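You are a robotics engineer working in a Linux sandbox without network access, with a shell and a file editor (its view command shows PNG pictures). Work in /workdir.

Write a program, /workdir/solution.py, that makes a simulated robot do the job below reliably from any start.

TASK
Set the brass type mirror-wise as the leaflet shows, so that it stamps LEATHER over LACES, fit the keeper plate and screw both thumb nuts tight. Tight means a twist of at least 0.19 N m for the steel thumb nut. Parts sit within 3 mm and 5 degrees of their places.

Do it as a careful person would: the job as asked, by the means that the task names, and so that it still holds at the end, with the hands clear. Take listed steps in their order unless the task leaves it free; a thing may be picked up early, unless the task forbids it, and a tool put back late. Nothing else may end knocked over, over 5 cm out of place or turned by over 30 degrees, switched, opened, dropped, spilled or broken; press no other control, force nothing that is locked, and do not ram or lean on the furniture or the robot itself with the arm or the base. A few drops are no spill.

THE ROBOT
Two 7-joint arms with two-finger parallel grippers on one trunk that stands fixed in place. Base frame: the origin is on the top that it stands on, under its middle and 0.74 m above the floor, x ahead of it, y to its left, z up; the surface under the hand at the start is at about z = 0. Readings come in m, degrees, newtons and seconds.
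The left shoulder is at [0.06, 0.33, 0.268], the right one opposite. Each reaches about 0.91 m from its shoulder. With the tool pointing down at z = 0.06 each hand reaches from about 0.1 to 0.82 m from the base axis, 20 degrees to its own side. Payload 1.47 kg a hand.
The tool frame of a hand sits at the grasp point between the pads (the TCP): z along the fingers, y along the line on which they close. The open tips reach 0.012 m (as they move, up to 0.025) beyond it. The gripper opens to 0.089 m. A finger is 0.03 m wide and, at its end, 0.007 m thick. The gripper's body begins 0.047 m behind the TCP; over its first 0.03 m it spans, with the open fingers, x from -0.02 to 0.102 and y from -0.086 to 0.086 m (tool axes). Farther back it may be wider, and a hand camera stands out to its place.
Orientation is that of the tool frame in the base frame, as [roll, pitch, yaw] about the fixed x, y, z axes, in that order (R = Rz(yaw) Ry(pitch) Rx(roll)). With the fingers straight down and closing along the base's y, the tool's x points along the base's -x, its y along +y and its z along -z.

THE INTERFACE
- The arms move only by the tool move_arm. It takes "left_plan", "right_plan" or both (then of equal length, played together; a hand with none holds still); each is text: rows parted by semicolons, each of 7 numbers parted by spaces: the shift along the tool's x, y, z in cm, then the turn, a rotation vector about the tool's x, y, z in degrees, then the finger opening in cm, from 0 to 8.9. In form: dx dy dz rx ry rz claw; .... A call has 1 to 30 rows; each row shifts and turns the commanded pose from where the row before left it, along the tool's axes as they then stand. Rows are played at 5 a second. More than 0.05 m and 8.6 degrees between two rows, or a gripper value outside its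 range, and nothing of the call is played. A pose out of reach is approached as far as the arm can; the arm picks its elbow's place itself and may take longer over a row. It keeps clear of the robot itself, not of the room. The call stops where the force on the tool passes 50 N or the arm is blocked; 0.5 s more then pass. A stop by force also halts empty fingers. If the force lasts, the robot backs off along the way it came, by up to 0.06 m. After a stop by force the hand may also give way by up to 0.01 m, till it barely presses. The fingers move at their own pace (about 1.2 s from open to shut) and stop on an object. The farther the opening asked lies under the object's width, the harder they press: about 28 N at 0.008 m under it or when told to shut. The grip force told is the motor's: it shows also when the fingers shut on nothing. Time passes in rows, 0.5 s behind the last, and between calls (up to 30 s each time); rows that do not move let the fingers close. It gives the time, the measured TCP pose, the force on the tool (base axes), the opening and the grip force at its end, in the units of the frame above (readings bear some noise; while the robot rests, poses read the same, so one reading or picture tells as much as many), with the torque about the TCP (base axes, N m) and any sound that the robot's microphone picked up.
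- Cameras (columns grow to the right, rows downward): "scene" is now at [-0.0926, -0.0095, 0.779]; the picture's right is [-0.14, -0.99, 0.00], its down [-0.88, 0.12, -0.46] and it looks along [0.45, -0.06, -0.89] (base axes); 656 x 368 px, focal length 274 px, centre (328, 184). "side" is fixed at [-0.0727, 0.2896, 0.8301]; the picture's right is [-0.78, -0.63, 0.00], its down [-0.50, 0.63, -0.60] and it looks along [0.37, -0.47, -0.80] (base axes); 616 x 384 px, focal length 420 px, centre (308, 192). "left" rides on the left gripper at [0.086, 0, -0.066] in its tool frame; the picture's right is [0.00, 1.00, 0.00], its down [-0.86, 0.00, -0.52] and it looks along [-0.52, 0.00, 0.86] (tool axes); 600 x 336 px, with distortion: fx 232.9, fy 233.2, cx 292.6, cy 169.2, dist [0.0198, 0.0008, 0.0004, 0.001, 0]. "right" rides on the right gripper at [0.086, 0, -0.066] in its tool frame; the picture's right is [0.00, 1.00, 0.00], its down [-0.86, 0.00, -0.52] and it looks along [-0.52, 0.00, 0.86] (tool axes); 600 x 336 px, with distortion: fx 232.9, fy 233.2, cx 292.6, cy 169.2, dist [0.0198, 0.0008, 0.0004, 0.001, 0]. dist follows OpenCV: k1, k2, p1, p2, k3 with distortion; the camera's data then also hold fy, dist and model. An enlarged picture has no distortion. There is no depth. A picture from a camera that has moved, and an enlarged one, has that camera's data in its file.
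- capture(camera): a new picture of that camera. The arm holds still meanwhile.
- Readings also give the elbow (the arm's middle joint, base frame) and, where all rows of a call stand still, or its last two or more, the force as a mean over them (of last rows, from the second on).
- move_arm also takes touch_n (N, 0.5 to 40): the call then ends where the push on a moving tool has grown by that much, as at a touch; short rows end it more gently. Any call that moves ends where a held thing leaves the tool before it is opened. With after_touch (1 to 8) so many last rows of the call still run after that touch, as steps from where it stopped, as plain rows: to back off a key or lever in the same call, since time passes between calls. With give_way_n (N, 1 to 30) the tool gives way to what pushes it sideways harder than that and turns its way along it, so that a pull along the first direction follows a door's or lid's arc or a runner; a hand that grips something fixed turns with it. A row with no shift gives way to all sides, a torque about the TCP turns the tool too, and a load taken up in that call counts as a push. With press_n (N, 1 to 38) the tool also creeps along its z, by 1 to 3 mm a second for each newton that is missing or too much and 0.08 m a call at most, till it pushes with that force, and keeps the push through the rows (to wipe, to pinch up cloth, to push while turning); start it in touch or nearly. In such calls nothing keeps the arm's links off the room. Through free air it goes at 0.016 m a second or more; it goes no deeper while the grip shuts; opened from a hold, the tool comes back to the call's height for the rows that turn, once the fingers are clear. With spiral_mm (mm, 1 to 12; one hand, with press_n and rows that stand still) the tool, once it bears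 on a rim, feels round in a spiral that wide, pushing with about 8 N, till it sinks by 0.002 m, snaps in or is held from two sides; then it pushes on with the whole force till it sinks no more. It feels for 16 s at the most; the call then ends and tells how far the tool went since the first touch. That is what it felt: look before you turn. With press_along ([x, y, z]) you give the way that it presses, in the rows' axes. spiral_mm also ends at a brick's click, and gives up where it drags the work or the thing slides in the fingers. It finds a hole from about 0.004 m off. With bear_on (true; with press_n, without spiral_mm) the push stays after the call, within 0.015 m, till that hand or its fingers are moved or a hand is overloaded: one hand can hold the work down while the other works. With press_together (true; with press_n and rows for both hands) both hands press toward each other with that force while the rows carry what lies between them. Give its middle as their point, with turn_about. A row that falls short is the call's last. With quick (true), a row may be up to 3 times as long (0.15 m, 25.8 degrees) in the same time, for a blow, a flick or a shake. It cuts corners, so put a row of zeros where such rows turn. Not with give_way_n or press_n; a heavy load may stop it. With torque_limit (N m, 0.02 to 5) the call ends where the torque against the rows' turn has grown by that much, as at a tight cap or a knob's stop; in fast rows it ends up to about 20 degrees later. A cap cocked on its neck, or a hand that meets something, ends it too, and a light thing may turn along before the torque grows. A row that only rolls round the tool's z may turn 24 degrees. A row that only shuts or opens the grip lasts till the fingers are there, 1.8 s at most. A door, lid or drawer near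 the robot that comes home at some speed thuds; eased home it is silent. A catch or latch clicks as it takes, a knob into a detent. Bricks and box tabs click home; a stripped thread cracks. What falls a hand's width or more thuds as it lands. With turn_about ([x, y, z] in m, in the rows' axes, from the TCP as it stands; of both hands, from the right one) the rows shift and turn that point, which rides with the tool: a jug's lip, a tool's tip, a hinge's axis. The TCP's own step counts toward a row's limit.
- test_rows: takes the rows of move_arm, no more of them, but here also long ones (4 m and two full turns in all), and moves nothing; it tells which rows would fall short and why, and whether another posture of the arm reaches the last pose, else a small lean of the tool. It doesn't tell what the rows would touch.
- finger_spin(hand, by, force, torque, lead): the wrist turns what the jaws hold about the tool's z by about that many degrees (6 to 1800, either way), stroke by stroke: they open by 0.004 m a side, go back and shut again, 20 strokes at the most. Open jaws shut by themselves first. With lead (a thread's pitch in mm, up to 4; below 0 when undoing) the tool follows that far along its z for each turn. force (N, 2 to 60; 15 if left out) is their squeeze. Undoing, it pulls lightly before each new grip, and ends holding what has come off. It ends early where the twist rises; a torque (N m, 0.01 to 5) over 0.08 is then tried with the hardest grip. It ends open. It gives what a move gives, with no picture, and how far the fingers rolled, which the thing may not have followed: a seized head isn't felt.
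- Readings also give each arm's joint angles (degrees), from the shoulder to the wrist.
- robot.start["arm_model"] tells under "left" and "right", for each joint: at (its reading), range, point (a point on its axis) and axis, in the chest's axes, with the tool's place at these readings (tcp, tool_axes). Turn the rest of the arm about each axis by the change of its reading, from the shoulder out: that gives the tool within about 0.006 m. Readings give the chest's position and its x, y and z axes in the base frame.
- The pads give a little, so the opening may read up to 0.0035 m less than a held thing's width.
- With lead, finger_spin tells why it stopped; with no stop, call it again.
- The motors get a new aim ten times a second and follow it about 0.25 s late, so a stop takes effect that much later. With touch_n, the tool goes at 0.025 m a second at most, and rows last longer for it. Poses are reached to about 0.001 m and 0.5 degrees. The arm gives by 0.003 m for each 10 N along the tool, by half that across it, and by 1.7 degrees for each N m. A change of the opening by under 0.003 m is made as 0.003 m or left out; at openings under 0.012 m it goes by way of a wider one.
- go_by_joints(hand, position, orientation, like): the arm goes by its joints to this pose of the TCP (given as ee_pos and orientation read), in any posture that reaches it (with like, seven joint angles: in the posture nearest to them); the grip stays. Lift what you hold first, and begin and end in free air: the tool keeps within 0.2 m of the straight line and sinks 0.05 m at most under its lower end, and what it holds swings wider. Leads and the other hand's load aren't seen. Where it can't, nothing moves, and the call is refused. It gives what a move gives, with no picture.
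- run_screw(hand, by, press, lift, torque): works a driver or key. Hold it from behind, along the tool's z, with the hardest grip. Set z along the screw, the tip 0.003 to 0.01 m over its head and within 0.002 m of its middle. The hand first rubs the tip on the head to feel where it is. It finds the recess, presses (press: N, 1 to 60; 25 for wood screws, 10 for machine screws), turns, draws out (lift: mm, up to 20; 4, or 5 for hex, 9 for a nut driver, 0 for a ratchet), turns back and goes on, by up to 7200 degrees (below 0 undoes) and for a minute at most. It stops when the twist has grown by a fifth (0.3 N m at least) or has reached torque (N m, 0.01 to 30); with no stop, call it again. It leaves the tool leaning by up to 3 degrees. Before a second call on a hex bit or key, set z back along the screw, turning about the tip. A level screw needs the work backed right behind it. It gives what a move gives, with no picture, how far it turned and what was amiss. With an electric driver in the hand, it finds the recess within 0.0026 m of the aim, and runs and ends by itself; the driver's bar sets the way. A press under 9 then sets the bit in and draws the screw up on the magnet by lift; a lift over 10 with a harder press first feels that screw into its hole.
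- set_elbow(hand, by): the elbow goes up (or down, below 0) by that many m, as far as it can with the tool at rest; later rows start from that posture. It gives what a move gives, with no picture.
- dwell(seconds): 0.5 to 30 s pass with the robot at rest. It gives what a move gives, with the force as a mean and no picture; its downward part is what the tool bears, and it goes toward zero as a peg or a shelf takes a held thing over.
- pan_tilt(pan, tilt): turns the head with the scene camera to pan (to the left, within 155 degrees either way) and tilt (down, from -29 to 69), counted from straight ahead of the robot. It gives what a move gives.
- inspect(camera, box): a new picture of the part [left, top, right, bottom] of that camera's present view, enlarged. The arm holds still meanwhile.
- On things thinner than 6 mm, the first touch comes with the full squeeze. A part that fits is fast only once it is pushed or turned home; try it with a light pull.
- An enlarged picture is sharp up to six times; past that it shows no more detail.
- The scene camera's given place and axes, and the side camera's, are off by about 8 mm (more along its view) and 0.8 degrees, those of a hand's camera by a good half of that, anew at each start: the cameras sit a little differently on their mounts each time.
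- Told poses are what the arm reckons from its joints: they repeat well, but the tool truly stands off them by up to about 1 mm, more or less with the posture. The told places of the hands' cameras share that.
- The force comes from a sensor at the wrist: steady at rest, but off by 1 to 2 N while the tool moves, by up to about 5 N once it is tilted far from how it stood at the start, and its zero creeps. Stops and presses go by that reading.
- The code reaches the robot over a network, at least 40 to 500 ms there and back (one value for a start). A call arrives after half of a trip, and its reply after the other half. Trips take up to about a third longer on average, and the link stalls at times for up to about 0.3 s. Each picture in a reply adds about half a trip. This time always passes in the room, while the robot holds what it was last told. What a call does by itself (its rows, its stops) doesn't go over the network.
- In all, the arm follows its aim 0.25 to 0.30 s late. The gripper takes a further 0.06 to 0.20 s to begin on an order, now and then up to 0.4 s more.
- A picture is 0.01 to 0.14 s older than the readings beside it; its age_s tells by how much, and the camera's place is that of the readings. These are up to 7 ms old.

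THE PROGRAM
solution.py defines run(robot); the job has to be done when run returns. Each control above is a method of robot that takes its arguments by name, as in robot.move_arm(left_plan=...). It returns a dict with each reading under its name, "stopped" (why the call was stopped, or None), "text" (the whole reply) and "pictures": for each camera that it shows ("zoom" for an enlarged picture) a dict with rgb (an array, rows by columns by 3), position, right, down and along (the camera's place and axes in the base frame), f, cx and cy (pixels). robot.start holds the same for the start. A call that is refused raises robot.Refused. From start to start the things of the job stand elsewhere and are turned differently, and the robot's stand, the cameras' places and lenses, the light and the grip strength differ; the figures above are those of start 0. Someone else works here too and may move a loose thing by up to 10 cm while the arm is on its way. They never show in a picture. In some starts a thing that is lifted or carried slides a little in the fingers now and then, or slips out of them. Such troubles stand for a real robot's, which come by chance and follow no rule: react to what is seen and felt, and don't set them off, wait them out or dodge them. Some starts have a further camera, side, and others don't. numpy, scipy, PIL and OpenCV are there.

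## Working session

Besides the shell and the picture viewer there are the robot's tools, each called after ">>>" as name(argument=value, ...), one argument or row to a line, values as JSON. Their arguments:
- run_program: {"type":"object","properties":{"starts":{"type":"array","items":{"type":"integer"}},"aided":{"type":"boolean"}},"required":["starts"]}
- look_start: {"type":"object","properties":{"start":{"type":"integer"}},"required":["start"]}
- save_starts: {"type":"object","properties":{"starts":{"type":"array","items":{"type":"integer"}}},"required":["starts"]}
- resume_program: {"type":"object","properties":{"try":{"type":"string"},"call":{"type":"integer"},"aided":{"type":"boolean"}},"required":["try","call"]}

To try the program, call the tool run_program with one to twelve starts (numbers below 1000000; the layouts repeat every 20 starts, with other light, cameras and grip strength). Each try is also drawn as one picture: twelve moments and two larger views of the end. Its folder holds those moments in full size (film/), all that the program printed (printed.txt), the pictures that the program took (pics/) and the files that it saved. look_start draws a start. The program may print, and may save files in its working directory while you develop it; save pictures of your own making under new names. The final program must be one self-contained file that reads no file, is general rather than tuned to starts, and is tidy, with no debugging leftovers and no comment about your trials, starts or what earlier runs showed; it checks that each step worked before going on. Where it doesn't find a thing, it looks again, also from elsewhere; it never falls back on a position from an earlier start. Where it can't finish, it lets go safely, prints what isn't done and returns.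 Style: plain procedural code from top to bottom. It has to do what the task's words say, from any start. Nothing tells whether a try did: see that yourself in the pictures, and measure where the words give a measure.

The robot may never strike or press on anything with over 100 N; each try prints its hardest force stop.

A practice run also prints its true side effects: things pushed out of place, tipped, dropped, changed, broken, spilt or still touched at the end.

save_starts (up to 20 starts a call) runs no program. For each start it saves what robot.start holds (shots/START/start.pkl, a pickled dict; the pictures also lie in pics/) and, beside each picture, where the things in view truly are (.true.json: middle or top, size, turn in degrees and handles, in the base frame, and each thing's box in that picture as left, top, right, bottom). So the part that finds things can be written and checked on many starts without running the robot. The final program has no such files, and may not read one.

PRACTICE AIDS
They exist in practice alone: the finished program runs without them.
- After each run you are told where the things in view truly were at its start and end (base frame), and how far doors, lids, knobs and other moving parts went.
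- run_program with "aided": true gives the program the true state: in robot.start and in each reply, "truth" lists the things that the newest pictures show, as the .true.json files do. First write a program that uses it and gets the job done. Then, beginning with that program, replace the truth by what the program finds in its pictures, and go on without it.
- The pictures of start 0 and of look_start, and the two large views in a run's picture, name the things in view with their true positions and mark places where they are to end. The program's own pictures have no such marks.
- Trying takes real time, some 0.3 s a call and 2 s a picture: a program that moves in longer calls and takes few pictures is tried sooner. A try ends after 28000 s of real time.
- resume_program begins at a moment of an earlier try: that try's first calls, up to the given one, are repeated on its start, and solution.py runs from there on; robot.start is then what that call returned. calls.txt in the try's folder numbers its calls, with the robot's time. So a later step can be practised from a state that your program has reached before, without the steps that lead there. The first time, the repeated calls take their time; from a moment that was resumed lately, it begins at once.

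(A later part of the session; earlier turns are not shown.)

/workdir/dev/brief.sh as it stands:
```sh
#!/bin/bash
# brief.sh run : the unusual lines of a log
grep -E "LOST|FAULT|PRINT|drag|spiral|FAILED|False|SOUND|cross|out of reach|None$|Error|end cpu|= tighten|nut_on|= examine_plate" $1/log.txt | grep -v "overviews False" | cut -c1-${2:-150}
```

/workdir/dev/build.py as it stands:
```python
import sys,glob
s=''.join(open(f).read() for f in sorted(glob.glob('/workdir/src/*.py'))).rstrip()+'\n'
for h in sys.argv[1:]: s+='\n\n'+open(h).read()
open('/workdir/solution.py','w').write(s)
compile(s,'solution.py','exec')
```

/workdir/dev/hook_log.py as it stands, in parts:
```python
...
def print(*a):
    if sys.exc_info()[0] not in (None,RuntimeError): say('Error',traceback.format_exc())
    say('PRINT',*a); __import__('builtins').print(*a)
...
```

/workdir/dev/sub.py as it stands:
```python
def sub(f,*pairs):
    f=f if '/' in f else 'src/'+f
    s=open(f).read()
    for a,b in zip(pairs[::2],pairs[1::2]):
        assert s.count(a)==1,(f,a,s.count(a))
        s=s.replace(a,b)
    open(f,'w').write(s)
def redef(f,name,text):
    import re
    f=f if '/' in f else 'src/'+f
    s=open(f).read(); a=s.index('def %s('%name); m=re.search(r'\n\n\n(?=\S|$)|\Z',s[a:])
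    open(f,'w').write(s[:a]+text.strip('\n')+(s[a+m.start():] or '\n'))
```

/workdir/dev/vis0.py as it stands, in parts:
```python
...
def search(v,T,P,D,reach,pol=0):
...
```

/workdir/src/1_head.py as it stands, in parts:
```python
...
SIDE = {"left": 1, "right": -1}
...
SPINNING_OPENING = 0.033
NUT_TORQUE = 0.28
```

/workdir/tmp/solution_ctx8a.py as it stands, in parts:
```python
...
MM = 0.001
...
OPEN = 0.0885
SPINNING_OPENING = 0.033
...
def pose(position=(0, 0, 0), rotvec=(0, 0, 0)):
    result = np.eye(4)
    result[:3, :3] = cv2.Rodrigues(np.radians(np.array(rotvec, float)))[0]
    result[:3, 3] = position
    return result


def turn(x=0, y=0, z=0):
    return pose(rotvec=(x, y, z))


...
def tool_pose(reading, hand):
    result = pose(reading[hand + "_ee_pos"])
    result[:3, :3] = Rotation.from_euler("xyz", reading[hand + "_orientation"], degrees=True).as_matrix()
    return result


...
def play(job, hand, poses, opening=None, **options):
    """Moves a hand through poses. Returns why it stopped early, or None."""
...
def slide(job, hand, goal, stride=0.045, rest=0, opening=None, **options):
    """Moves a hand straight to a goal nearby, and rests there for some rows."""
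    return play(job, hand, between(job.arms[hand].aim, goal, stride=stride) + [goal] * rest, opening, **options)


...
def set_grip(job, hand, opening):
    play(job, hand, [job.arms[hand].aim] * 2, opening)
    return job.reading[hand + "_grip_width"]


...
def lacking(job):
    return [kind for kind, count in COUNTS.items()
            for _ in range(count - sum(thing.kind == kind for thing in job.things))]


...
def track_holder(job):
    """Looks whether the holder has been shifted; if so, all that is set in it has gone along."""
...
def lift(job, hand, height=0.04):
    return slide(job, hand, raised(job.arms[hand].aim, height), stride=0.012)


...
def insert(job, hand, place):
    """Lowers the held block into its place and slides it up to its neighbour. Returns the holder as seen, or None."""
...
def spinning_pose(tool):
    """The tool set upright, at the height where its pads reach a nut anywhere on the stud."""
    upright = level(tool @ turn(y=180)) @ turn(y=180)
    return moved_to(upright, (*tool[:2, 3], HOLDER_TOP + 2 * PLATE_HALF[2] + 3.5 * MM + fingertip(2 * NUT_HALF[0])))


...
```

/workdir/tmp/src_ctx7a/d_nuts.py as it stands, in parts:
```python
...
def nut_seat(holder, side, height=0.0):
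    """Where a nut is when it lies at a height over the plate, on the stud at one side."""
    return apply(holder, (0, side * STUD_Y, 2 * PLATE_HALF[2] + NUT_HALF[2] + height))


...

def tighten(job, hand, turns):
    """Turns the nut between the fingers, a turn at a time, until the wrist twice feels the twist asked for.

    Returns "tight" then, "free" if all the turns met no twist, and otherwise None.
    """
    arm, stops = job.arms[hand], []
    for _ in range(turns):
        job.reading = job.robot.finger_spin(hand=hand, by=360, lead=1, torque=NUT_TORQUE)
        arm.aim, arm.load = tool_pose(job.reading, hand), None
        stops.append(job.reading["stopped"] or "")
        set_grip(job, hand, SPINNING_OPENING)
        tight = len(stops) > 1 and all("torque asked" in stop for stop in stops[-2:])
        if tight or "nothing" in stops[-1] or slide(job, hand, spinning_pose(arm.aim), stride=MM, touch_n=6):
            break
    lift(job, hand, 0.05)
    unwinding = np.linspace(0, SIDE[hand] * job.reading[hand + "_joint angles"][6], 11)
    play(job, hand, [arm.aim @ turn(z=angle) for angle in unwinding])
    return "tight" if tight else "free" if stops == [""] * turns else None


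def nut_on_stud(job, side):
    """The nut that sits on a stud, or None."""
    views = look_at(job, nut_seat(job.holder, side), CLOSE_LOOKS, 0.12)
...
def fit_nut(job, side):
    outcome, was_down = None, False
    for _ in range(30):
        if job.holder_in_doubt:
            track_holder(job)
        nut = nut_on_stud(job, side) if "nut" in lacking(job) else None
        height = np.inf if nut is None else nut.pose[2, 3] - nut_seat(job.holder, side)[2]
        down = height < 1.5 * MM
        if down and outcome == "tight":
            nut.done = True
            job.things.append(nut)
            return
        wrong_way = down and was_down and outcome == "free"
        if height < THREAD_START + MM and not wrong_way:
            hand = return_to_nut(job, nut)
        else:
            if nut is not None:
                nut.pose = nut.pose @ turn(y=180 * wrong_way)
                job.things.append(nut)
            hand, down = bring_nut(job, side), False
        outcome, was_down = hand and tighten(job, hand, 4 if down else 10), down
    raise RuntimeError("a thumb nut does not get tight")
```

```bash
cd /workdir && cat runs/036_start306/printed.txt; head -c 2500 runs/035_start306/printed.txt
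```

```text
t2126 [302.2 153.9  62.6] [179.8   0.   43.2] j [ 53.7  26.5  10.6 111.1  -7.2  43.1  25.2] F [-0.2 -0.1  0.1] T [-0.01, -0.03, 0.03] w36.0 the twist at the wrist rose to the torque asked for 10.0 2
  before t2128 [302.1 153.9  62.6] [179.8   0.   43.2] j [ 53.7  26.5  10.6 111.1  -7.2  43.1  25.2] F [-0.2  0.   0. ] T [-0.03, -0.03, 0.03] w32.8 None None None
t2158 [302.2 154.1  61.4] [179.6  -0.4 -77.5] j [ 69.8  26.6  -6.9 110.6   4.6  43.5 137.7] F [-0.3  0.   0.3] T [-0.03, -0.04, 0.02] w36.8 None 360.0 5
  before t2160 [302.1 153.8  62.4] [179.7   0.1 -77.5] j [ 69.6  26.3  -6.8 111.1   4.8  42.9 137.5] F [-0.3 -0.2  0.2] T [0.0, -0.04, 0.02] w32.8 None None None
t2209 [302.3 154.7  61.9] [179.6  -0.4 -84.8] j [ 82.2  28.2 -20.4 110.1  13.8  44.6 138.8] F [-0.1 -0.2 -0.1] T [0.01, -0.01, 0.04] w36.8 None 360.0 6
  before t2211 [302.  154.5  61.7] [-179.9    0.   -84.8] j [ 82.5  27.8 -20.5 110.9  13.7  43.5 139. ] F [-0.2 -0.1  0.2] T [-0.01, -0.03, 0.02] w32.8 None None None
t2264 [302.4 153.9  60.7] [179.5  -0.1 -97.8] j [ 90.9  30.1 -30.1 110.3  21.4  45.3 146.7] F [-0.3 -0.1  0.4] T [0.0, -0.04, 0.03] w36.0 None 360.0 7
  before t2267 [302.1 154.2  62.6] [180.    0.1 -97.8] j [ 91.4  29.8 -30.5 110.5  20.8  45.1 147.2] F [0.1 0.  0.2] T [-0.03, 0.01, 0.02] w33.2 None None None
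t2291 [302.5 154.1  62.2] [-180.     0.7   40.9] j [ 62.7  26.5   0.6 110.4  -0.1  43.8  22.4] F [-0.4 -0.3  0. ] T [0.03, -0.04, 0.03] w36.4 the twist at the wrist rose to the torque asked for 69.0 3
  before t2293 [302.3 154.1  62.3] [-180.    0.   41.] j [ 62.9  26.1   0.5 111.2  -0.3  42.7  22.7] F [-0.4 -0.2  0.3] T [0.0, -0.05, 0.01] w32.3 None None None
t2325 [302.1 153.3  61.2] [-179.9    0.   -79.5] j [ 72.4  26.5  -9.6 111.3   6.2  42.7 138.7] F [-0.4 -0.4  0.1] T [0.03, -0.06, 0.02] w35.6 None 360.0 5
t: 2125.8
left_ee_pos: [0.3596, 0.5858, 0.1999]
left_orientation: [-179.9, -0.1, -0.3]
left_contact_force: [0.4, -0.7, 0.8]
left_mean force: [0.4, -0.7, 0.78]
left_ft_torque: [0.11, 0.05, 0.0]
left_grip_width: 0.0881
left_finger_force: 0.0
left_joint angles: [-38.2, -12.7, -2.2, 135.2, -0.6, 57.3, -40.3]
left_elbow: [0.0489, 0.3238, 0.5651]
right_ee_pos: [0.3022, 0.1539, 0.0626]
right_orientation: [179.8, 0.0, 43.2]
right_contact_force: [-0.2, -0.1, 0.1]
right_mean force: [-0.21, -0.08, 0.03]
right_ft_torque: [-0.01, -0.03, 0.03]
right_grip_width: 0.036
right_finger_force: 0.0
right_joint angles: [53.7, 26.5, 10.6, 111.1, -7.2, 43.1, 25.2]
right_elbow: [0.1571, -0.182, 0.5067]
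chest position: [-0.0002, -0.0001, 0.2679]
chest axes: [[1.0, 0.0, 0.0], [0.0, 1.0, 0.0], [0.0, 0.0, 1.0]]
head pan, tilt: [-0.2, 59.4]
fingers rolled: 10.0
strokes: 2
stopped: the twist at the wrist rose to the torque asked for
t2126 [359.6 585.8 199.9] [-179.9   -0.1   -0.3] j [-38.2 -12.7  -2.2 135.2  -0.6  57.3 -40.3] F [ 0.4 -0.7  0.8] T [0.11, 0.05, 0.0] w88.1 the twist at the wrist rose to the torque asked for 10.0 2
  before t2159 [359.9 586.2  62.1] [-179.9   -0.1   -0.3] j [-37.4   3.5  -3.1 144.4   0.3  32.  -41. ] F [ 0.4 -0.5  1. ] T [0.09, 0.05, 0.0] w32.8 None None None
t2161 [359.9 586.2  62.1] [-179.9   -0.1   -0.3] j [-37.4   3.5  -3.1 144.4   0.3  32.  -41. ] F [ 0.4 -0.6  0.9] T [0.1, 0.05, -0.01] w0.0 the jaws are shut, and hold nothing 0.0 0
  before t2164 [359.9 586.2  62. ] [-179.9   -0.1   -0.3] j [-37.4   3.5  -3.1 144.4   0.3  32.  -41. ] F [ 0.3 -0.5  0.9] T [0.09, 0.04, 0.0] w32.8 None None None
t2167 [359.9 586.2  62. ] [-179.9   -0.1   -0.3] j [-37.4   3.5  -3.1 144.4   0.3  32.  -41. ] F [ 0.3 -0.5  1. ] T [0.09, 0.04, -0.01] w0.0 the jaws are shut, and hold nothing 0.0 0
  before t2169 [360.1 586.2  62.6] [-179.9   -0.1   -0.3] j [-37.4   3.3  -3.1 144.4   0.3  32.2 -41. ] F [ 0.3 -0.3  0.8] T [0.07, 0.05, 0.0] w32.8 None None None
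t2172 [360.1 586.2  62.6] [-179.9   -0.1   -0.3] j [-37.4   3.3  -3.1 144.4   0.3  32.2 -41. ] F [ 0.3 -0.3  0.9] T [0.07, 0.05, 0.0] w0.0 the jaws are shut, and hold nothing 0.0 0
  before t2174 [359.8 585.9  62.3] [179.8   0.2  -0.3] j [-37.4   3.5  -3.1 144.    0.4  32.7 -41.1] F [ 0.1 -0.7  1. ] T [0.1, 0.02, 0.0] w32.8 None None None
t2177 [360.  586.1  62.4] [179.9   0.1  -0.3] j [-37.4   3.5  -3.1 144.1   0.4  32.6 -41.1] F [ 0.3 -0.3  0.9] T [0.07, 0.04, 0.0] w0.0 the jaws are shut, and hold nothing 0.0 0
  before t
```

```bash
cd /workdir && grep -h " spin {" runs/0[2-3]*/log.txt | sed 's/.*j7 [-0-9.]* //; s/{.*//' | sort | uniq -c; grep -h " spin {" runs/0[2-3]*/log.txt | grep -o "None {'fingers rolled': 360.0, 'strokes': [0-9]*" | sort | uniq -c;  grep -h " spin {" runs/0[2-3]*/log.txt | grep -o "asked for {'fingers rolled': [0-9.]*" | awk '{print $5}' | sort -n | tr '\n' ' ' | cut -c1-2500
cat > tmp/hook_spin.py <<'E'
def run(robot):
    np.set_printoptions(precision=1,suppress=True)
    hand='right'
    job=Record(robot=robot,reading=robot.start,arms={hand:Record(aim=tool_pose(robot.start,hand),opening=OPEN)})
    def show(tag,R): print(tag,'t%.0f'%R['t'],'yaw %.1f'%R[hand+'_orientation'][2],'Tz',R[hand+'_ft_torque'][2],'w%.1f'%(R[hand+'_grip_width']*1000),'f',R[hand+'_finger_force'],(R['stopped'] or '')[-20:],R.get('fingers rolled'),R.get('strokes'))
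    arm=job.arms[hand]
    for tq in (0.21,0.22,0.23,0.24,0.25,0.26,0.27,0.28,0.22,0.24,0.26):
        arm.aim=tool_pose(job.reading,hand)
        set_grip(job,hand,SPINNING_OPENING)
        s=slide(job, hand, spinning_pose(arm.aim), stride=MM, touch_n=6)
        job.reading=robot.finger_spin(hand=hand, by=45, lead=1, torque=tq)
        show(tq,job.reading)
    arm.aim=tool_pose(job.reading,hand)
    set_grip(job,hand,SPINNING_OPENING)
    s=slide(job, hand, spinning_pose(arm.aim), stride=MM, touch_n=6)
    show('open',job.reading)
    set_grip(job,hand,0)
    show('shut',job.reading)
    out=[]
    for k in range(20):
        play(job,hand,[arm.aim@turn(z=1.5)]*3)
        out.append(job.reading[hand+'_ft_torque'][2])
    print(out)
    set_grip(job,hand,SPINNING_OPENING)
E
python3 dev/build.py tmp/hook_spin.py
```

```text
    406 None 
    137 the twist at the wrist rose to the torque asked for 
    224 None {'fingers rolled': 360.0, 'strokes': 3
    179 None {'fingers rolled': 360.0, 'strokes': 4
      2 None {'fingers rolled': 360.0, 'strokes': 5
      1 None {'fingers rolled': 360.0, 'strokes': 7
0.0 0.0 0.0 1.0 1.0 1.0 1.0 1.0 1.0 1.0 1.0 1.0 1.0 1.0 1.0 1.0 1.0 1.0 1.0 1.0 1.0 1.0 1.0 1.0 1.0 1.0 1.0 1.0 1.0 1.0 1.0 1.0 1.0 1.0 1.0 1.0 1.0 1.0 1.0 1.0 1.0 1.0 1.0 1.0 1.0 1.0 1.0 1.0 1.0 1.0 1.0 1.0 1.0 1.0 1.0 1.0 1.0 1.0 1.0 1.0 1.0 2.0 2.0 2.0 9.0 10.0 10.0 10.0 10.0 10.0 10.0 10.0 10.0 10.0 10.0 10.0 10.0 10.0 10.0 10.0 10.0 10.0 10.0 10.0 10.0 10.0 10.0 10.0 10.0 10.0 10.0 10.0 11.0 11.0 11.0 11.0 11.0 11.0 11.0 11.0 11.0 11.0 20.0 20.0 20.0 20.0 20.0 20.0 20.0 20.0 20.0 21.0 21.0 21.0 21.0 37.0 44.0 45.0 45.0 54.0 54.0 54.0 54.0 54.0 62.0 133.0 154.0 173.0 193.0 207.0 231.0 238.0 265.0 322.0 323.0 331.0 332.0 
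```

>>> resume_program(
  try="034_start306",
  call=1305,
)

```text
start 306: the program ran to its end; ended at 2324 s after 57 calls; force stops 0; side effects: none; picture: runs/037_start306/film.png
truly, at the start (base frame, m): type holder middle [0.339, 0.065, 0.029], turned -90.0 degrees; letter l block middle [0.476, -0.02, 0.011], turned -89.0 degrees; letter e block middle [0.473, 0.1, 0.008], turned -127.0 degrees; letter a block middle [0.326, -0.221, 0.026], turned 169.0 degrees; letter t block middle [0.227, 0.331, 0.026], turned -118.0 degrees; letter h block middle [0.49, 0.077, 0.008], turned 91.0 degrees; letter e block middle [0.471, 0.227, 0.008], turned 151.0 degrees; letter r block middle [0.36, -0.105, 0.026], turned 123.0 degrees; letter l block middle [0.319, 0.322, 0.026], turned 140.0 degrees; letter a block middle [0.432, -0.09, 0.026], turned -20.0 degrees; letter c block middle [0.342, 0.253, 0.026], turned 22.0 degrees; letter e block middle [0.376, -0.195, 0.026], turned -25.0 degrees; letter s block middle [0.46, 0.18, 0.012], turned 103.0 degrees; blue keeper plate middle [0.2, 0.065, 0.024], turned -90.0 degrees; steel thumb nut middle [0.227, 0.233, 0.019], turned 102.0 degrees; steel thumb nut middle [0.215, -0.067, 0.019], turned 63.0 degrees
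truly, at the end (base frame, m): type holder middle [0.338, 0.065, 0.029], turned -92.0 degrees; letter l block middle [0.282, 0.034, 0.034], turned -92.0 degrees; letter e block middle [0.317, 0.097, 0.034], turned -91.0 degrees; letter a block middle [0.282, 0.05, 0.034], turned -92.0 degrees; letter t block middle [0.316, 0.065, 0.034], turned -91.0 degrees; letter h block middle [0.317, 0.081, 0.034], turned -91.0 degrees; letter e block middle [0.283, 0.082, 0.034], turned -92.0 degrees; letter r block middle [0.318, 0.113, 0.034], turned -91.0 degrees; letter l block middle [0.315, 0.017, 0.034], turned -91.0 degrees; letter a block middle [0.316, 0.049, 0.034], turned -91.0 degrees; letter c block middle [0.282, 0.066, 0.034], turned -92.0 degrees; letter e block middle [0.316, 0.033, 0.034], turned -91.0 degrees; letter s block middle [0.283, 0.098, 0.034], turned -92.0 degrees; blue keeper plate middle [0.299, 0.066, 0.032], turned -91.0 degrees; steel thumb nut middle [0.302, 0.154, 0.039], turned 155.0 degrees; steel thumb nut middle [0.297, -0.022, 0.039], turned 24.0 degrees
0.21 t2134 yaw -2.1 Tz 0.03 w36.0 f 0.1  45.0 1
0.22 t2151 yaw -37.4 Tz 0.03 w36.0 f 0.0  45.0 2
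0.23 t2165 yaw -45.5 Tz 0.03 w36.4 f 0.0 the torque asked for 1.0 2
0.24 t2174 yaw -90.2 Tz 0.03 w35.6 f 0.0  45.0 1
0.25 t2196 yaw -75.9 Tz 0.03 w35.6 f 0.1  45.0 3
0.26 t2211 yaw -92.2 Tz 0.02 w37.7 f 0.1 the torque asked for 10.0 2
0.27 t2227 yaw -76.2 Tz 0.02 w36.0 f 0.1  45.0 2
0.28 t2243 yaw -127.6 Tz 0.03 w37.2 f 0.1  45.0 2
0.22 t2265 yaw -91.5 Tz 0.03 w36.4 f 0.0 the torque asked for 18.0 2
0.24 t2279 yaw -93.5 Tz 0.04 w35.6 f 0.0 the torque asked for 1.0 2
0.26 t2294 yaw -77.5 Tz 0.01 w35.6 f 0.0  45.0 2
open t2296 yaw -77.5 Tz 0.02 w32.8 f 0.0  None None
shut t2298 yaw -77.5 Tz 0.0 w24.4 f 21.6  None None
[0.05, 0.02, 0.0, -0.01, -0.02, -0.07, -0.04, 0.04, 0.12, 0.2, 0.28, 0.29, 0.24, 0.23, 0.19, 0.21, 0.22, 0.22, 0.18, 0.18]
```

```bash
cd /workdir && cat > tmp/hook_spin.py <<'E'
def run(robot):
    np.set_printoptions(precision=1,suppress=True)
    hand='right'
    job=Record(robot=robot,reading=robot.start,arms={hand:Record(aim=tool_pose(robot.start,hand),opening=OPEN)})
    arm=job.arms[hand]
    for tq in (0.12,0.22,0.24,0.26,0.28):
      out=[]
      for k in range(8):
        arm.aim=tool_pose(job.reading,hand)
        set_grip(job,hand,SPINNING_OPENING)
        s=slide(job, hand, spinning_pose(arm.aim), stride=MM, touch_n=6)
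        t=job.reading['t']
        R=job.reading=robot.finger_spin(hand=hand, by=60, lead=1, torque=tq, force=60)
        out.append('%s%d/%d(%.0fs)'%('T' if 'torque asked' in (R['stopped'] or '') else R['stopped'] or '-',R.get('fingers rolled'),R.get('strokes'),R['t']-t))
      print(tq,*out)
E
python3 dev/build.py tmp/hook_spin.py
```

```text
(no output)
```

>>> resume_program(
  try="034_start306",
  call=1305,
)

```text
start 306: the program ran to its end; ended at 2861 s after 120 calls; force stops 0; side effects: none; picture: runs/038_start306/film.png
truly, at the start (base frame, m): type holder middle [0.339, 0.065, 0.029], turned -90.0 degrees; letter l block middle [0.476, -0.02, 0.011], turned -89.0 degrees; letter e block middle [0.473, 0.1, 0.008], turned -127.0 degrees; letter a block middle [0.326, -0.221, 0.026], turned 169.0 degrees; letter t block middle [0.227, 0.331, 0.026], turned -118.0 degrees; letter h block middle [0.49, 0.077, 0.008], turned 91.0 degrees; letter e block middle [0.471, 0.227, 0.008], turned 151.0 degrees; letter r block middle [0.36, -0.105, 0.026], turned 123.0 degrees; letter l block middle [0.319, 0.322, 0.026], turned 140.0 degrees; letter a block middle [0.432, -0.09, 0.026], turned -20.0 degrees; letter c block middle [0.342, 0.253, 0.026], turned 22.0 degrees; letter e block middle [0.376, -0.195, 0.026], turned -25.0 degrees; letter s block middle [0.46, 0.18, 0.012], turned 103.0 degrees; blue keeper plate middle [0.2, 0.065, 0.024], turned -90.0 degrees; steel thumb nut middle [0.227, 0.233, 0.019], turned 102.0 degrees; steel thumb nut middle [0.215, -0.067, 0.019], turned 63.0 degrees
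truly, at the end (base frame, m): type holder middle [0.338, 0.065, 0.029], turned -92.0 degrees; letter l block middle [0.281, 0.034, 0.034], turned -92.0 degrees; letter e block middle [0.317, 0.097, 0.034], turned -92.0 degrees; letter a block middle [0.282, 0.05, 0.034], turned -92.0 degrees; letter t block middle [0.316, 0.065, 0.034], turned -92.0 degrees; letter h block middle [0.317, 0.081, 0.034], turned -92.0 degrees; letter e block middle [0.283, 0.082, 0.034], turned -92.0 degrees; letter r block middle [0.318, 0.113, 0.034], turned -92.0 degrees; letter l block middle [0.315, 0.017, 0.034], turned -92.0 degrees; letter a block middle [0.316, 0.049, 0.034], turned -92.0 degrees; letter c block middle [0.282, 0.066, 0.034], turned -92.0 degrees; letter e block middle [0.315, 0.033, 0.034], turned -92.0 degrees; letter s block middle [0.283, 0.098, 0.034], turned -92.0 degrees; blue keeper plate middle [0.299, 0.066, 0.032], turned -92.0 degrees; steel thumb nut middle [0.302, 0.154, 0.039], turned 150.0 degrees; steel thumb nut middle [0.296, -0.022, 0.039], turned 24.0 degrees
0.12 T41/2(15s) T0/2(13s) T0/2(13s) T1/2(13s) -60/1(7s) T21/2(14s) T0/2(12s) T0/2(13s)
0.22 T1/2(13s) T43/2(16s) T31/3(23s) -60/2(16s) T1/2(13s) T1/2(13s) T32/4(32s) T1/2(13s)
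0.24 -60/2(16s) -60/2(15s) T1/2(13s) T33/4(31s) -60/2(16s) -60/3(25s) -60/2(15s) T32/4(32s)
0.26 -60/2(16s) T1/2(13s) -60/2(15s) -60/2(15s) -60/3(24s) -60/2(16s) -60/3(24s) -60/2(16s)
0.28 T1/2(13s) -60/2(16s) -60/2(15s) T1/2(13s) -60/1(14s) -60/1(16s) -60/1(15s) -60/1(15s)
```

```bash
cd /workdir && cp -r src tmp/src_ctx8a && python3 - <<'E'
import sys
sys.path.insert(0,'dev')
from sub import sub, redef
sub('src/1_head.py','NUT_TORQUE = 0.28\n','NUT_TORQUES = (0.28, 0.28, 0.25, 0.25, 0.22, 0.22, 0.22, 0.2, 0.2, 0.2)  # asked in turn, as weak fingers slip\n')
redef('src/d_nuts.py','tighten','''def tighten(job, hand, turns):
    """Runs the nut between the fingers down by up to some turns, and twists it until the wrist has twice felt a torque.

    Returns "tight" then, "free" if it never met a twist, and otherwise None.
    """
    arm, felt, outcome = job.arms[hand], 0, None
    for angle, torque in [(360, NUT_TORQUES[0])] * turns + [(60, torque) for torque in NUT_TORQUES]:
        if felt and angle == 360:
            continue
        job.reading = job.robot.finger_spin(hand=hand, by=angle, lead=1, torque=torque)
        arm.aim, arm.load, stop = tool_pose(job.reading, hand), None, job.reading["stopped"] or ""
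        felt += "torque asked" in stop
        set_grip(job, hand, SPINNING_OPENING)
        if felt == 2 or "nothing" in stop or slide(job, hand, spinning_pose(arm.aim), stride=MM, touch_n=6):
            break
    else:
        outcome = None if felt else "free"
    lift(job, hand, 0.05)
    unwinding = np.linspace(0, SIDE[hand] * job.reading[hand + "_joint angles"][6], 11)
    play(job, hand, [arm.aim @ turn(z=angle) for angle in unwinding])
    return "tight" if felt == 2 else outcome
''')
sub('src/d_nuts.py','''            track_holder(job)
        nut = nut_on_stud(job, side) if "nut" in lacking(job) else None
        height = np.inf if nut is None else nut.pose[2, 3] - nut_seat(job.holder, side)[2]
''','''            track_holder(job)
        seat = nut_seat(job.holder, side)
        job.things = [thing for thing in job.things if np.hypot(*(thing.pose[:3, 3] - seat)[:2]) > 4 * MM]
        nut = nut_on_stud(job, side) if "nut" in lacking(job) else None
        height = np.inf if nut is None else nut.pose[2, 3] - seat[2]
''','tighten(job, hand, 4 if down else 10)','tighten(job, hand, 2 if down else 8)')
E
awk 'length>120' src/*.py; sed -n '/^def tighten/,/^def nut_on_stud/p;/^def fit_nut/,$p' src/d_nuts.py; grep -n "NUT_TORQUE\b" src/*.py dev/*.py
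python3 - <<'E'
import glob,re
# turns needed before the first stop
out=[]
for f in sorted(glob.glob('/workdir/runs/0[23]*/log.txt')):
    n=0
    for l in open(f):
        if ' spin {' in l:
            r=float(re.search(r"'fingers rolled': ([0-9.]+)",l).group(1)); n+=r
            if 'torque asked' in l and n>400: out.append(round(n/360,1)); n=0
        elif '= tighten' in l: n=0
print(sorted(out))
E
```

```text
def tighten(job, hand, turns):
    """Runs the nut between the fingers down by up to some turns, and twists it until the wrist has twice felt a torque.

    Returns "tight" then, "free" if it never met a twist, and otherwise None.
    """
    arm, felt, outcome = job.arms[hand], 0, None
    for angle, torque in [(360, NUT_TORQUES[0])] * turns + [(60, torque) for torque in NUT_TORQUES]:
        if felt and angle == 360:
            continue
        job.reading = job.robot.finger_spin(hand=hand, by=angle, lead=1, torque=torque)
        arm.aim, arm.load, stop = tool_pose(job.reading, hand), None, job.reading["stopped"] or ""
        felt += "torque asked" in stop
        set_grip(job, hand, SPINNING_OPENING)
        if felt == 2 or "nothing" in stop or slide(job, hand, spinning_pose(arm.aim), stride=MM, touch_n=6):
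            break
    else:
        outcome = None if felt else "free"
    lift(job, hand, 0.05)
    unwinding = np.linspace(0, SIDE[hand] * job.reading[hand + "_joint angles"][6], 11)
    play(job, hand, [arm.aim @ turn(z=angle) for angle in unwinding])
    return "tight" if felt == 2 else outcome


def nut_on_stud(job, side):
def fit_nut(job, side):
    outcome, was_down = None, False
    for _ in range(30):
        if job.holder_in_doubt:
            track_holder(job)
        seat = nut_seat(job.holder, side)
        job.things = [thing for thing in job.things if np.hypot(*(thing.pose[:3, 3] - seat)[:2]) > 4 * MM]
        nut = nut_on_stud(job, side) if "nut" in lacking(job) else None
        height = np.inf if nut is None else nut.pose[2, 3] - seat[2]
        down = height < 1.5 * MM
        if down and outcome == "tight":
            nut.done = True
            job.things.append(nut)
            return
        wrong_way = down and was_down and outcome == "free"
        if height < THREAD_START + MM and not wrong_way:
            hand = return_to_nut(job, nut)
        else:
            if nut is not None:
                nut.pose = nut.pose @ turn(y=180 * wrong_way)
                job.things.append(nut)
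            hand, down = bring_nut(job, side), False
        outcome, was_down = hand and tighten(job, hand, 2 if down else 8), down
    raise RuntimeError("a thumb nut does not get tight")


[1.7, 2.5, 5.9, 6.0, 6.0, 6.0, 6.0, 6.0, 6.0, 6.0, 6.0, 6.0, 6.0, 6.0, 6.0, 6.0, 6.0, 6.0, 6.0, 6.0, 6.0, 6.0, 6.0, 6.0, 6.0, 6.0, 6.0, 6.0, 6.0, 6.0, 6.0, 6.0, 6.0, 6.0, 6.0, 6.0, 6.0, 6.0, 6.0, 6.0, 6.0, 6.0, 6.0, 6.0, 6.0, 6.0, 6.0, 6.1, 6.1, 6.1, 6.1, 6.1, 6.1, 6.1, 6.1, 6.1, 6.1, 6.1, 6.1, 6.1, 6.1, 6.2, 6.2, 6.2, 6.2, 6.2, 6.2, 6.9, 8.1]
```

```bash
cd /workdir && python3 - <<'E'
import sys
sys.path.insert(0,'dev')
from sub import sub, redef
redef('src/d_nuts.py','tighten','''def tighten(job, hand, turns):
    """Runs the nut between the fingers down by up to some turns, and twists it until the wrist has twice felt a torque.

    Returns "tight" then, "free" if it never met a twist, and otherwise None.
    """
    arm, stops, felt = job.arms[hand], [], 0
    spins = [(360, NUT_TORQUES[0])] * turns + [(60, torque) for torque in NUT_TORQUES]
    for angle, torque in spins:
        if felt and angle == 360:
            continue
        job.reading = job.robot.finger_spin(hand=hand, by=angle, lead=1, torque=torque)
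        arm.aim, arm.load = tool_pose(job.reading, hand), None
        stops.append(job.reading["stopped"] or "")
        felt += "torque asked" in stops[-1]
        set_grip(job, hand, SPINNING_OPENING)
        if felt == 2 or "nothing" in stops[-1] or slide(job, hand, spinning_pose(arm.aim), stride=MM, touch_n=6):
            break
    lift(job, hand, 0.05)
    unwinding = np.linspace(0, SIDE[hand] * job.reading[hand + "_joint angles"][6], 11)
    play(job, hand, [arm.aim @ turn(z=angle) for angle in unwinding])
    return "tight" if felt == 2 else "free" if stops == [""] * len(spins) else None
''')
E
awk 'length>120' src/*.py; python3 dev/build.py dev/hook_log.py
```

```text
(no output)
```

>>> run_program(
  starts=[306,304,308,302],
)

```text
start 306: the program ran to its end; ended at 2297 s after 1414 calls; force stops 0; side effects: none; picture: runs/039_start306/film.png
truly, at the start (base frame, m): type holder middle [0.339, 0.065, 0.029], turned -90.0 degrees; letter l block middle [0.476, -0.02, 0.011], turned -89.0 degrees; letter e block middle [0.473, 0.1, 0.008], turned -127.0 degrees; letter a block middle [0.326, -0.221, 0.026], turned 169.0 degrees; letter t block middle [0.227, 0.331, 0.026], turned -118.0 degrees; letter h block middle [0.49, 0.077, 0.008], turned 91.0 degrees; letter e block middle [0.471, 0.227, 0.008], turned 151.0 degrees; letter r block middle [0.36, -0.105, 0.026], turned 123.0 degrees; letter l block middle [0.319, 0.322, 0.026], turned 140.0 degrees; letter a block middle [0.432, -0.09, 0.026], turned -20.0 degrees; letter c block middle [0.342, 0.253, 0.026], turned 22.0 degrees; letter e block middle [0.376, -0.195, 0.026], turned -25.0 degrees; letter s block middle [0.46, 0.18, 0.012], turned 103.0 degrees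; blue keeper plate middle [0.2, 0.065, 0.024], turned -90.0 degrees; steel thumb nut middle [0.227, 0.233, 0.019], turned 102.0 degrees; steel thumb nut middle [0.215, -0.067, 0.019], turned 63.0 degrees
truly, at the end (base frame, m): type holder middle [0.338, 0.064, 0.029], turned -91.0 degrees; letter l block middle [0.282, 0.033, 0.034], turned -91.0 degrees; letter e block middle [0.317, 0.096, 0.034], turned -91.0 degrees; letter a block middle [0.282, 0.049, 0.034], turned -91.0 degrees; letter t block middle [0.316, 0.064, 0.034], turned -91.0 degrees; letter h block middle [0.316, 0.08, 0.034], turned -91.0 degrees; letter e block middle [0.282, 0.081, 0.034], turned -91.0 degrees; letter r block middle [0.317, 0.112, 0.034], turned -91.0 degrees; letter l block middle [0.315, 0.016, 0.034], turned -91.0 degrees; letter a block middle [0.316, 0.048, 0.034], turned -91.0 degrees; letter c block middle [0.282, 0.065, 0.034], turned -91.0 degrees; letter e block middle [0.316, 0.032, 0.034], turned -91.0 degrees; letter s block middle [0.283, 0.097, 0.034], turned -91.0 degrees; blue keeper plate middle [0.299, 0.064, 0.032], turned -91.0 degrees; steel thumb nut middle [0.301, 0.153, 0.039], turned 161.0 degrees; steel thumb nut middle [0.297, -0.023, 0.039], turned 51.0 degrees
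The type is set, the keeper plate is on and both thumb nuts are tight.

start 304: the program ran to its end; ended at 2055 s after 1040 calls; force stops 0; side effects: none; picture: runs/039_start304/film.png
truly, at the start (base frame, m): type holder middle [0.389, 0.065, 0.029], turned -90.0 degrees; letter l block middle [0.39, -0.095, 0.026], turned -90.0 degrees; letter e block middle [0.442, 0.258, 0.026], turned -112.0 degrees; letter a block middle [0.489, -0.212, 0.026], turned -110.0 degrees; letter t block middle [0.316, 0.281, 0.026], turned -85.0 degrees; letter h block middle [0.514, 0.051, 0.008], turned -16.0 degrees; letter e block middle [0.433, 0.213, 0.026], turned 102.0 degrees; letter r block middle [0.45, -0.15, 0.026], turned -90.0 degrees; letter l block middle [0.292, 0.387, 0.008], turned 98.0 degrees; letter a block middle [0.511, -0.033, 0.012], turned 122.0 degrees; letter c block middle [0.492, 0.264, 0.026], turned -15.0 degrees; letter e block middle [0.307, -0.213, 0.026], turned 50.0 degrees; letter s block middle [0.536, 0.196, 0.011], turned -103.0 degrees; blue keeper plate middle [0.25, 0.065, 0.024], turned -90.0 degrees; steel thumb nut middle [0.26, 0.3, 0.019], turned 157.0 degrees; steel thumb nut middle [0.219, -0.1, 0.019], turned -57.0 degrees
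truly, at the end (base frame, m): type holder middle [0.389, 0.065, 0.029], turned -91.0 degrees; letter l block middle [0.366, 0.016, 0.034], turned -90.0 degrees; letter e block middle [0.367, 0.096, 0.034], turned -90.0 degrees; letter a block middle [0.332, 0.049, 0.034], turned -91.0 degrees; letter t block middle [0.367, 0.064, 0.034], turned -91.0 degrees; letter h block middle [0.367, 0.08, 0.034], turned -91.0 degrees; letter e block middle [0.366, 0.032, 0.034], turned -91.0 degrees; letter r block middle [0.367, 0.113, 0.034], turned -91.0 degrees; letter l block middle [0.333, 0.033, 0.034], turned -91.0 degrees; letter a block middle [0.367, 0.048, 0.034], turned -91.0 degrees; letter c block middle [0.333, 0.065, 0.034], turned -91.0 degrees; letter e block middle [0.333, 0.081, 0.034], turned -91.0 degrees; letter s block middle [0.333, 0.098, 0.034], turned -91.0 degrees; blue keeper plate middle [0.349, 0.066, 0.032], turned -91.0 degrees; steel thumb nut middle [0.351, 0.153, 0.039], turned -161.0 degrees; steel thumb nut middle [0.349, -0.023, 0.039], turned 179.0 degrees
The type is set, the keeper plate is on and both thumb nuts are tight.

start 308: the program ran to its end; ended at 1680 s after 1070 calls; force stops 0; side effects: none; picture: runs/039_start308/film.png
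truly, at the start (base frame, m): type holder middle [0.389, 0.015, 0.029], turned -90.0 degrees; letter l block middle [0.494, -0.111, 0.026], turned -127.0 degrees; letter e block middle [0.508, 0.131, 0.012], turned -78.0 degrees; letter a block middle [0.349, -0.182, 0.026], turned -73.0 degrees; letter t block middle [0.3, 0.176, 0.026], turned -164.0 degrees; letter h block middle [0.426, -0.156, 0.026], turned -47.0 degrees; letter e block middle [0.39, 0.23, 0.026], turned -90.0 degrees; letter r block middle [0.464, -0.159, 0.026], turned 18.0 degrees; letter l block middle [0.347, 0.259, 0.026], turned -50.0 degrees; letter a block middle [0.39, -0.2, 0.026], turned -90.0 degrees; letter c block middle [0.409, 0.151, 0.026], turned 88.0 degrees; letter e block middle [0.454, -0.275, 0.026], turned -45.0 degrees; letter s block middle [0.512, 0.093, 0.012], turned 80.0 degrees; blue keeper plate middle [0.25, 0.015, 0.024], turned -90.0 degrees; steel thumb nut middle [0.302, 0.277, 0.019], turned 88.0 degrees; steel thumb nut middle [0.305, -0.227, 0.019], turned 17.0 degrees
truly, at the end (base frame, m): type holder middle [0.389, 0.015, 0.029], turned -90.0 degrees; letter l block middle [0.367, -0.034, 0.034], turned -90.0 degrees; letter e block middle [0.367, -0.018, 0.034], turned -90.0 degrees; letter a block middle [0.367, -0.002, 0.034], turned -90.0 degrees; letter t block middle [0.367, 0.014, 0.034], turned -90.0 degrees; letter h block middle [0.367, 0.03, 0.034], turned -90.0 degrees; letter e block middle [0.367, 0.046, 0.034], turned -90.0 degrees; letter r block middle [0.367, 0.063, 0.034], turned -90.0 degrees; letter l block middle [0.333, -0.017, 0.034], turned -90.0 degrees; letter a block middle [0.333, -0.001, 0.034], turned -90.0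 degrees; letter c block middle [0.333, 0.015, 0.034], turned -90.0 degrees; letter e block middle [0.333, 0.031, 0.034], turned -90.0 degrees; letter s block middle [0.333, 0.047, 0.034], turned -90.0 degrees; blue keeper plate middle [0.35, 0.015, 0.032], turned -90.0 degrees; steel thumb nut middle [0.35, 0.103, 0.039], turned 99.0 degrees; steel thumb nut middle [0.349, -0.073, 0.039], turned 38.0 degrees
The type is set, the keeper plate is on and both thumb nuts are tight.

start 302: the program ran to its end; ended at 1814 s after 1061 calls; force stops 0; side effects: none; picture: runs/039_start302/film.png
truly, at the start (base frame, m): type holder middle [0.339, -0.035, 0.029], turned -90.0 degrees; letter l block middle [0.471, -0.207, 0.008], turned 95.0 degrees; letter e block middle [0.46, 0.036, 0.012], turned -55.0 degrees; letter a block middle [0.298, -0.244, 0.026], turned -117.0 degrees; letter t block middle [0.294, 0.132, 0.026], turned -173.0 degrees; letter h block middle [0.335, -0.181, 0.026], turned -166.0 degrees; letter e block middle [0.46, 0.165, 0.012], turned -34.0 degrees; letter r block middle [0.463, -0.143, 0.012], turned -93.0 degrees; letter l block middle [0.289, 0.213, 0.026], turned 135.0 degrees; letter a block middle [0.34, -0.25, 0.026], turned -90.0 degrees; letter c block middle [0.457, -0.103, 0.012], turned 173.0 degrees; letter e block middle [0.243, -0.361, 0.008], turned 57.0 degrees; letter s block middle [0.481, -0.028, 0.011], turned 86.0 degrees; blue keeper plate middle [0.2, -0.035, 0.024], turned -90.0 degrees; steel thumb nut middle [0.238, 0.173, 0.019], turned 24.0 degrees; steel thumb nut middle [0.283, -0.201, 0.019], turned 13.0 degrees
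truly, at the end (base frame, m): type holder middle [0.339, -0.035, 0.029], turned -90.0 degrees; letter l block middle [0.283, -0.068, 0.034], turned -90.0 degrees; letter e block middle [0.317, -0.068, 0.034], turned -90.0 degrees; letter a block middle [0.317, -0.052, 0.034], turned -90.0 degrees; letter t block middle [0.317, -0.036, 0.034], turned -90.0 degrees; letter h block middle [0.317, -0.02, 0.034], turned -90.0 degrees; letter e block middle [0.317, -0.004, 0.034], turned -90.0 degrees; letter r block middle [0.317, 0.013, 0.034], turned -90.0 degrees; letter l block middle [0.317, -0.084, 0.034], turned -90.0 degrees; letter a block middle [0.283, -0.052, 0.034], turned -90.0 degrees; letter c block middle [0.283, -0.036, 0.034], turned -90.0 degrees; letter e block middle [0.283, -0.02, 0.034], turned -90.0 degrees; letter s block middle [0.283, -0.003, 0.034], turned -90.0 degrees; blue keeper plate middle [0.3, -0.036, 0.032], turned -90.0 degrees; steel thumb nut middle [0.3, 0.053, 0.039], turned 65.0 degrees; steel thumb nut middle [0.3, -0.123, 0.039], turned -64.0 degrees
The type is set, the keeper plate is on and both thumb nuts are tight.
```

```bash
cd /workdir && for s in 306 304 308 302; do echo == $s; grep -E " spin |= tighten" runs/039_start$s/log.txt | sed -E "s/.*'by': ([0-9]+).*'torque': ([0-9.]+).* j7 [-0-9.]+ (None|the).*rolled': ([0-9.]+), 'strokes': ([0-9]+).*/\1@\2:\3:\4:\5/; s/.*= tighten/=>/" | tr '\n' ' '; echo; bash dev/brief.sh runs/039_start$s | grep -v "sits False . None\|= tighten\|nut_on" | cut -c1-140; done
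```

```text
== 306
360@0.28:None:360.0:4 360@0.28:None:360.0:3 360@0.28:None:360.0:3 360@0.28:None:360.0:3 360@0.28:None:360.0:3 360@0.28:None:360.0:3 360@0.28:None:360.0:6 360@0.28:the:252.0:6 60@0.28:None:60.0:1 60@0.28:None:60.0:1 60@0.25:the:10.0:2 => tight 360@0.28:None:360.0:3 360@0.28:None:360.0:3 360@0.28:None:360.0:3 360@0.28:None:360.0:3 360@0.28:None:360.0:3 360@0.28:None:360.0:3 360@0.28:the:10.0:2 60@0.28:None:60.0:1 60@0.28:the:48.0:2 => tight 
 113.2 c95  = examine_plate plate None [201.2  65.2  23.6] tilt1 yaw0.3 s0.91
 342.1 c263     move left {'press_n': 6, 'spiral_mm': 3} err [-2.5 -1.6 -8.1] F [-0.2  0.1  0.6] w18.1 stopped in row 3 (left hand): it sank
 474.4 c372   = insert FAILED
 801.4 c619     sits False E E like 0.85 sup 0.60 [-1.7  0.2 -0. ] [ 0.   0.3 -0. ]
 871.3 c672     move left {'press_n': 6, 'spiral_mm': 3} err [-2.4 -0.2 -8.2] F [-0.1  0.2  0.9] w18.1 stopped in row 3 (left hand): it sank
1038.5 c799     move left {'press_n': 6, 'spiral_mm': 3} err [-1.1  1.1 -7.9] F [-0.7  0.2  1.3] w18.1 stopped in row 3 (left hand): it sank
1126.8 c875   sits False A A like 0.98 sup 1.00 [-3.2  0.5 -0. ] [-0.1 -0.3 -0.1]
1144.6 c891     sits False A A like 0.98 sup 0.19 [-1.4  0.   0.1] [-0.1  0.  -0.5]
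1153.3 c900     sits False A L like 0.42 sup 0.26 [-0.1  0.   0.1] [   0.     0.1 -179. ]
1164.0 c910     sits False A L like 0.38 sup 0.22 [-0.2 -0.  -0. ] [  0.    0.1 -90.4]
1164.0 c910   = review_type False
1498.9 c1146    move left {'press_n': 6, 'spiral_mm': 3} err [-2.1 -0.4 -8.3] F [ 0.6 -0.3  1.4] w18.1 stopped in row 3 (left hand): it sank
1590.2 c1223    move left {'press_n': 6, 'spiral_mm': 3} err [ -0.1   1.2 -10.6] F [0.6 0.1 1.4] w60.1 stopped in row 3 (left hand): it sank
1599.4 c1232= examine_plate plate None [301.   62.8  32. ] tilt0 yaw-0.0 s0.94
1674.5 c1286    move left {'press_n': 6, 'spiral_mm': 3} err [ 0.2  0.6 -4.8] F [ 0.7 -0.7  1.5] w23.2 stopped in row 3 (left hand): it sank
2288.0 c1408PRINT The type is set, the keeper plate is on and both thumb nuts are tight.
2297.2 c1414end cpu 153 elbow -0.48 peak MB 171
== 304
360@0.28:None:360.0:4 360@0.28:None:360.0:3 360@0.28:None:360.0:3 360@0.28:None:360.0:3 360@0.28:None:360.0:3 360@0.28:None:360.0:3 360@0.28:the:10.0:2 60@0.28:None:60.0:1 60@0.28:the:48.0:2 => tight 360@0.28:None:360.0:3 360@0.28:None:360.0:3 360@0.28:None:360.0:3 360@0.28:None:360.0:3 360@0.28:None:360.0:3 360@0.28:None:360.0:3 360@0.28:the:247.0:5 60@0.28:None:60.0:1 60@0.28:the:48.0:2 => tight 
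 134.9 c94  = examine_plate plate None [250.2  65.4  23.4] tilt1 yaw0.3 s0.96
1396.4 c871 = examine_plate plate None [349.7  65.2  32. ] tilt0 yaw-0.2 s0.94
2043.4 c1033PRINT The type is set, the keeper plate is on and both thumb nuts are tight.
2054.4 c1040end cpu 115 elbow -0.47 peak MB 167
== 308
360@0.28:None:360.0:3 360@0.28:None:360.0:3 360@0.28:None:360.0:3 360@0.28:None:360.0:3 360@0.28:None:360.0:3 360@0.28:None:360.0:3 360@0.28:the:10.0:2 60@0.28:None:60.0:1 60@0.28:the:21.0:2 => tight 360@0.28:None:360.0:4 360@0.28:None:360.0:4 360@0.28:None:360.0:4 360@0.28:None:360.0:4 360@0.28:None:360.0:4 360@0.28:None:360.0:4 360@0.28:the:10.0:2 60@0.28:the:1.0:2 => tight 
 105.1 c91  = examine_plate plate None [250.7  14.5  23.4] tilt2 yaw0.2 s0.90
 531.1 c433     move right {'press_n': 6, 'spiral_mm': 3} err [-2.5 -1.6 -8.1] F [-0.5 -0.1  1.2] w18.1 stopped in row 3 (right hand): it sa
 632.4 c517     move right {'press_n': 6, 'spiral_mm': 3} err [-1.9 -0.6 -8.6] F [-0.4  0.3  0.5] w18.1 stopped in row 3 (right hand): it sa
 698.6 c571     move right {'press_n': 6, 'spiral_mm': 3} err [-2.1 -2.2 -8.3] F [-0.5  0.2  0.8] w18.1 stopped in row 3 (right hand): it sa
 748.3 c617   = cross stopped (right hand): the held thing left the tool; the commanded pose is now the measured one
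 748.3 c617   LOST block [ 454.7 -274.9   93. ]
 748.3 c617   = insert FAILED
 763.9 c632   = examine_plate plate None [250.7  15.   23.3] tilt1 yaw0.0 s0.90
 897.3 c734     move right {'press_n': 6, 'spiral_mm': 3} err [-2.1 -1.  -8.3] F [-0.4 -0.1  1.3] w18.1 stopped in row 3 (right hand): it sa
 989.4 c819   = cross stopped in row 6 (right hand): the held thing left the tool; the commanded pose is now the measured one
 989.4 c819   LOST plate [300.9  49.5  67.1]
 989.4 c819 = lower_plate False
 996.9 c827 = examine_plate plate None [294.2  50.2  28.8] tilt9 yaw-1.3 s0.97
1048.6 c861 = examine_plate plate None [251.6  15.   23.6] tilt0 yaw0.1 s0.92
1099.7 c897     move left {'press_n': 6, 'spiral_mm': 3} err [-0.4  1.  -9.1] F [-0.9  0.1  1.6] w59.9 stopped in row 3 (left hand): it sank
1108.2 c906 = examine_plate plate None [350.6  13.1  32. ] tilt0 yaw-0.0 s0.96
1180.7 c962     move left {'press_n': 6, 'spiral_mm': 3} err [-2.6  2.2 -3.6] F [-0.5 -1.2  1.2] w23.3 stopped in row 3 (left hand): it sank
1672.0 c1064PRINT The type is set, the keeper plate is on and both thumb nuts are tight.
1680.3 c1070end cpu 117 elbow -0.42 peak MB 174
== 302
360@0.28:None:360.0:3 360@0.28:None:360.0:3 360@0.28:None:360.0:3 360@0.28:None:360.0:3 360@0.28:None:360.0:3 360@0.28:None:360.0:3 360@0.28:the:20.0:2 60@0.28:None:60.0:1 60@0.28:the:21.0:2 => tight 360@0.28:None:360.0:4 360@0.28:None:360.0:4 360@0.28:None:360.0:4 360@0.28:None:360.0:4 360@0.28:None:360.0:4 360@0.28:None:360.0:4 360@0.28:the:10.0:2 60@0.28:None:60.0:1 60@0.28:the:48.0:2 => tight 
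 122.4 c95  = examine_plate plate None [198.1 -34.4  23.4] tilt2 yaw0.1 s0.88
1147.8 c840 = examine_plate plate None [300.  -35.6  32. ] tilt0 yaw-0.1 s0.95
1205.4 c888   = examine [ 281.  -200.8] -> None
1205.4 c888 = pick False w88.3
1805.4 c1055PRINT The type is set, the keeper plate is on and both thumb nuts are tight.
1813.4 c1061end cpu 100 elbow -0.38 peak MB 169
```

```bash
cd /workdir && python3 - <<'E'
import sys
sys.path.insert(0,'dev')
from sub import sub, redef
sub('src/1_head.py','NUT_TORQUES = (0.28, 0.28, 0.25, 0.25, 0.22, 0.22, 0.22, 0.2, 0.2, 0.2)  # asked in turn, as weak fingers slip\n',
 'NUT_TORQUE = 0.28\nLESSER_TORQUES = [0.25, 0.25, 0.22, 0.22, 0.2, 0.2]  # still tight; asked in turn where the fingers slip\n')
redef('src/d_nuts.py','tighten','''def tighten(job, hand, turns):
    """Turns the nut between the fingers, a turn at a time, until the wrist has twice felt the twist asked for.

    Returns "tight" then, "free" if all the turns met no twist, and otherwise None.
    """
    arm, stops, torques = job.arms[hand], [], [NUT_TORQUE] * turns + LESSER_TORQUES
    for torque in torques:
        job.reading = job.robot.finger_spin(hand=hand, by=360, lead=1, torque=torque)
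        arm.aim, arm.load = tool_pose(job.reading, hand), None
        stops.append(job.reading["stopped"] or "")
        set_grip(job, hand, SPINNING_OPENING)
        tight = sum("torque asked" in stop for stop in stops) == 2
        if tight or "nothing" in stops[-1] or slide(job, hand, spinning_pose(arm.aim), stride=MM, touch_n=6):
            break
    lift(job, hand, 0.05)
    unwinding = np.linspace(0, SIDE[hand] * job.reading[hand + "_joint angles"][6], 11)
    play(job, hand, [arm.aim @ turn(z=angle) for angle in unwinding])
    return "tight" if tight else "free" if stops == [""] * len(torques) else None
''')
sub('src/d_nuts.py','tighten(job, hand, 2 if down else 8)','tighten(job, hand, 3 if down else 9)')
E
awk 'length>120' src/*.py; diff -r tmp/src_ctx8a src; python3 dev/build.py dev/hook_log.py
```

```text
diff -r tmp/src_ctx8a/1_head.py src/1_head.py
37a38
> LESSER_TORQUES = [0.25, 0.25, 0.22, 0.22, 0.2, 0.2]  # still tight; asked in turn where the fingers slip
diff -r tmp/src_ctx8a/d_nuts.py src/d_nuts.py
57c57
<     """Turns the nut between the fingers, a turn at a time, until the wrist twice feels the twist asked for.
---
>     """Turns the nut between the fingers, a turn at a time, until the wrist has twice felt the twist asked for.
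61,63c61,63
<     arm, stops = job.arms[hand], []
<     for _ in range(turns):
<         job.reading = job.robot.finger_spin(hand=hand, by=360, lead=1, torque=NUT_TORQUE)
---
>     arm, stops, torques = job.arms[hand], [], [NUT_TORQUE] * turns + LESSER_TORQUES
>     for torque in torques:
>         job.reading = job.robot.finger_spin(hand=hand, by=360, lead=1, torque=torque)
67c67
<         tight = len(stops) > 1 and all("torque asked" in stop for stop in stops[-2:])
---
>         tight = sum("torque asked" in stop for stop in stops) == 2
73c73
<     return "tight" if tight else "free" if stops == [""] * turns else None
---
>     return "tight" if tight else "free" if stops == [""] * len(torques) else None
120a121,122
>         seat = nut_seat(job.holder, side)
>         job.things = [thing for thing in job.things if np.hypot(*(thing.pose[:3, 3] - seat)[:2]) > 4 * MM]
122c124
<         height = np.inf if nut is None else nut.pose[2, 3] - nut_seat(job.holder, side)[2]
---
>         height = np.inf if nut is None else nut.pose[2, 3] - seat[2]
136c138
<         outcome, was_down = hand and tighten(job, hand, 4 if down else 10), down
---
>         outcome, was_down = hand and tighten(job, hand, 3 if down else 9), down
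```

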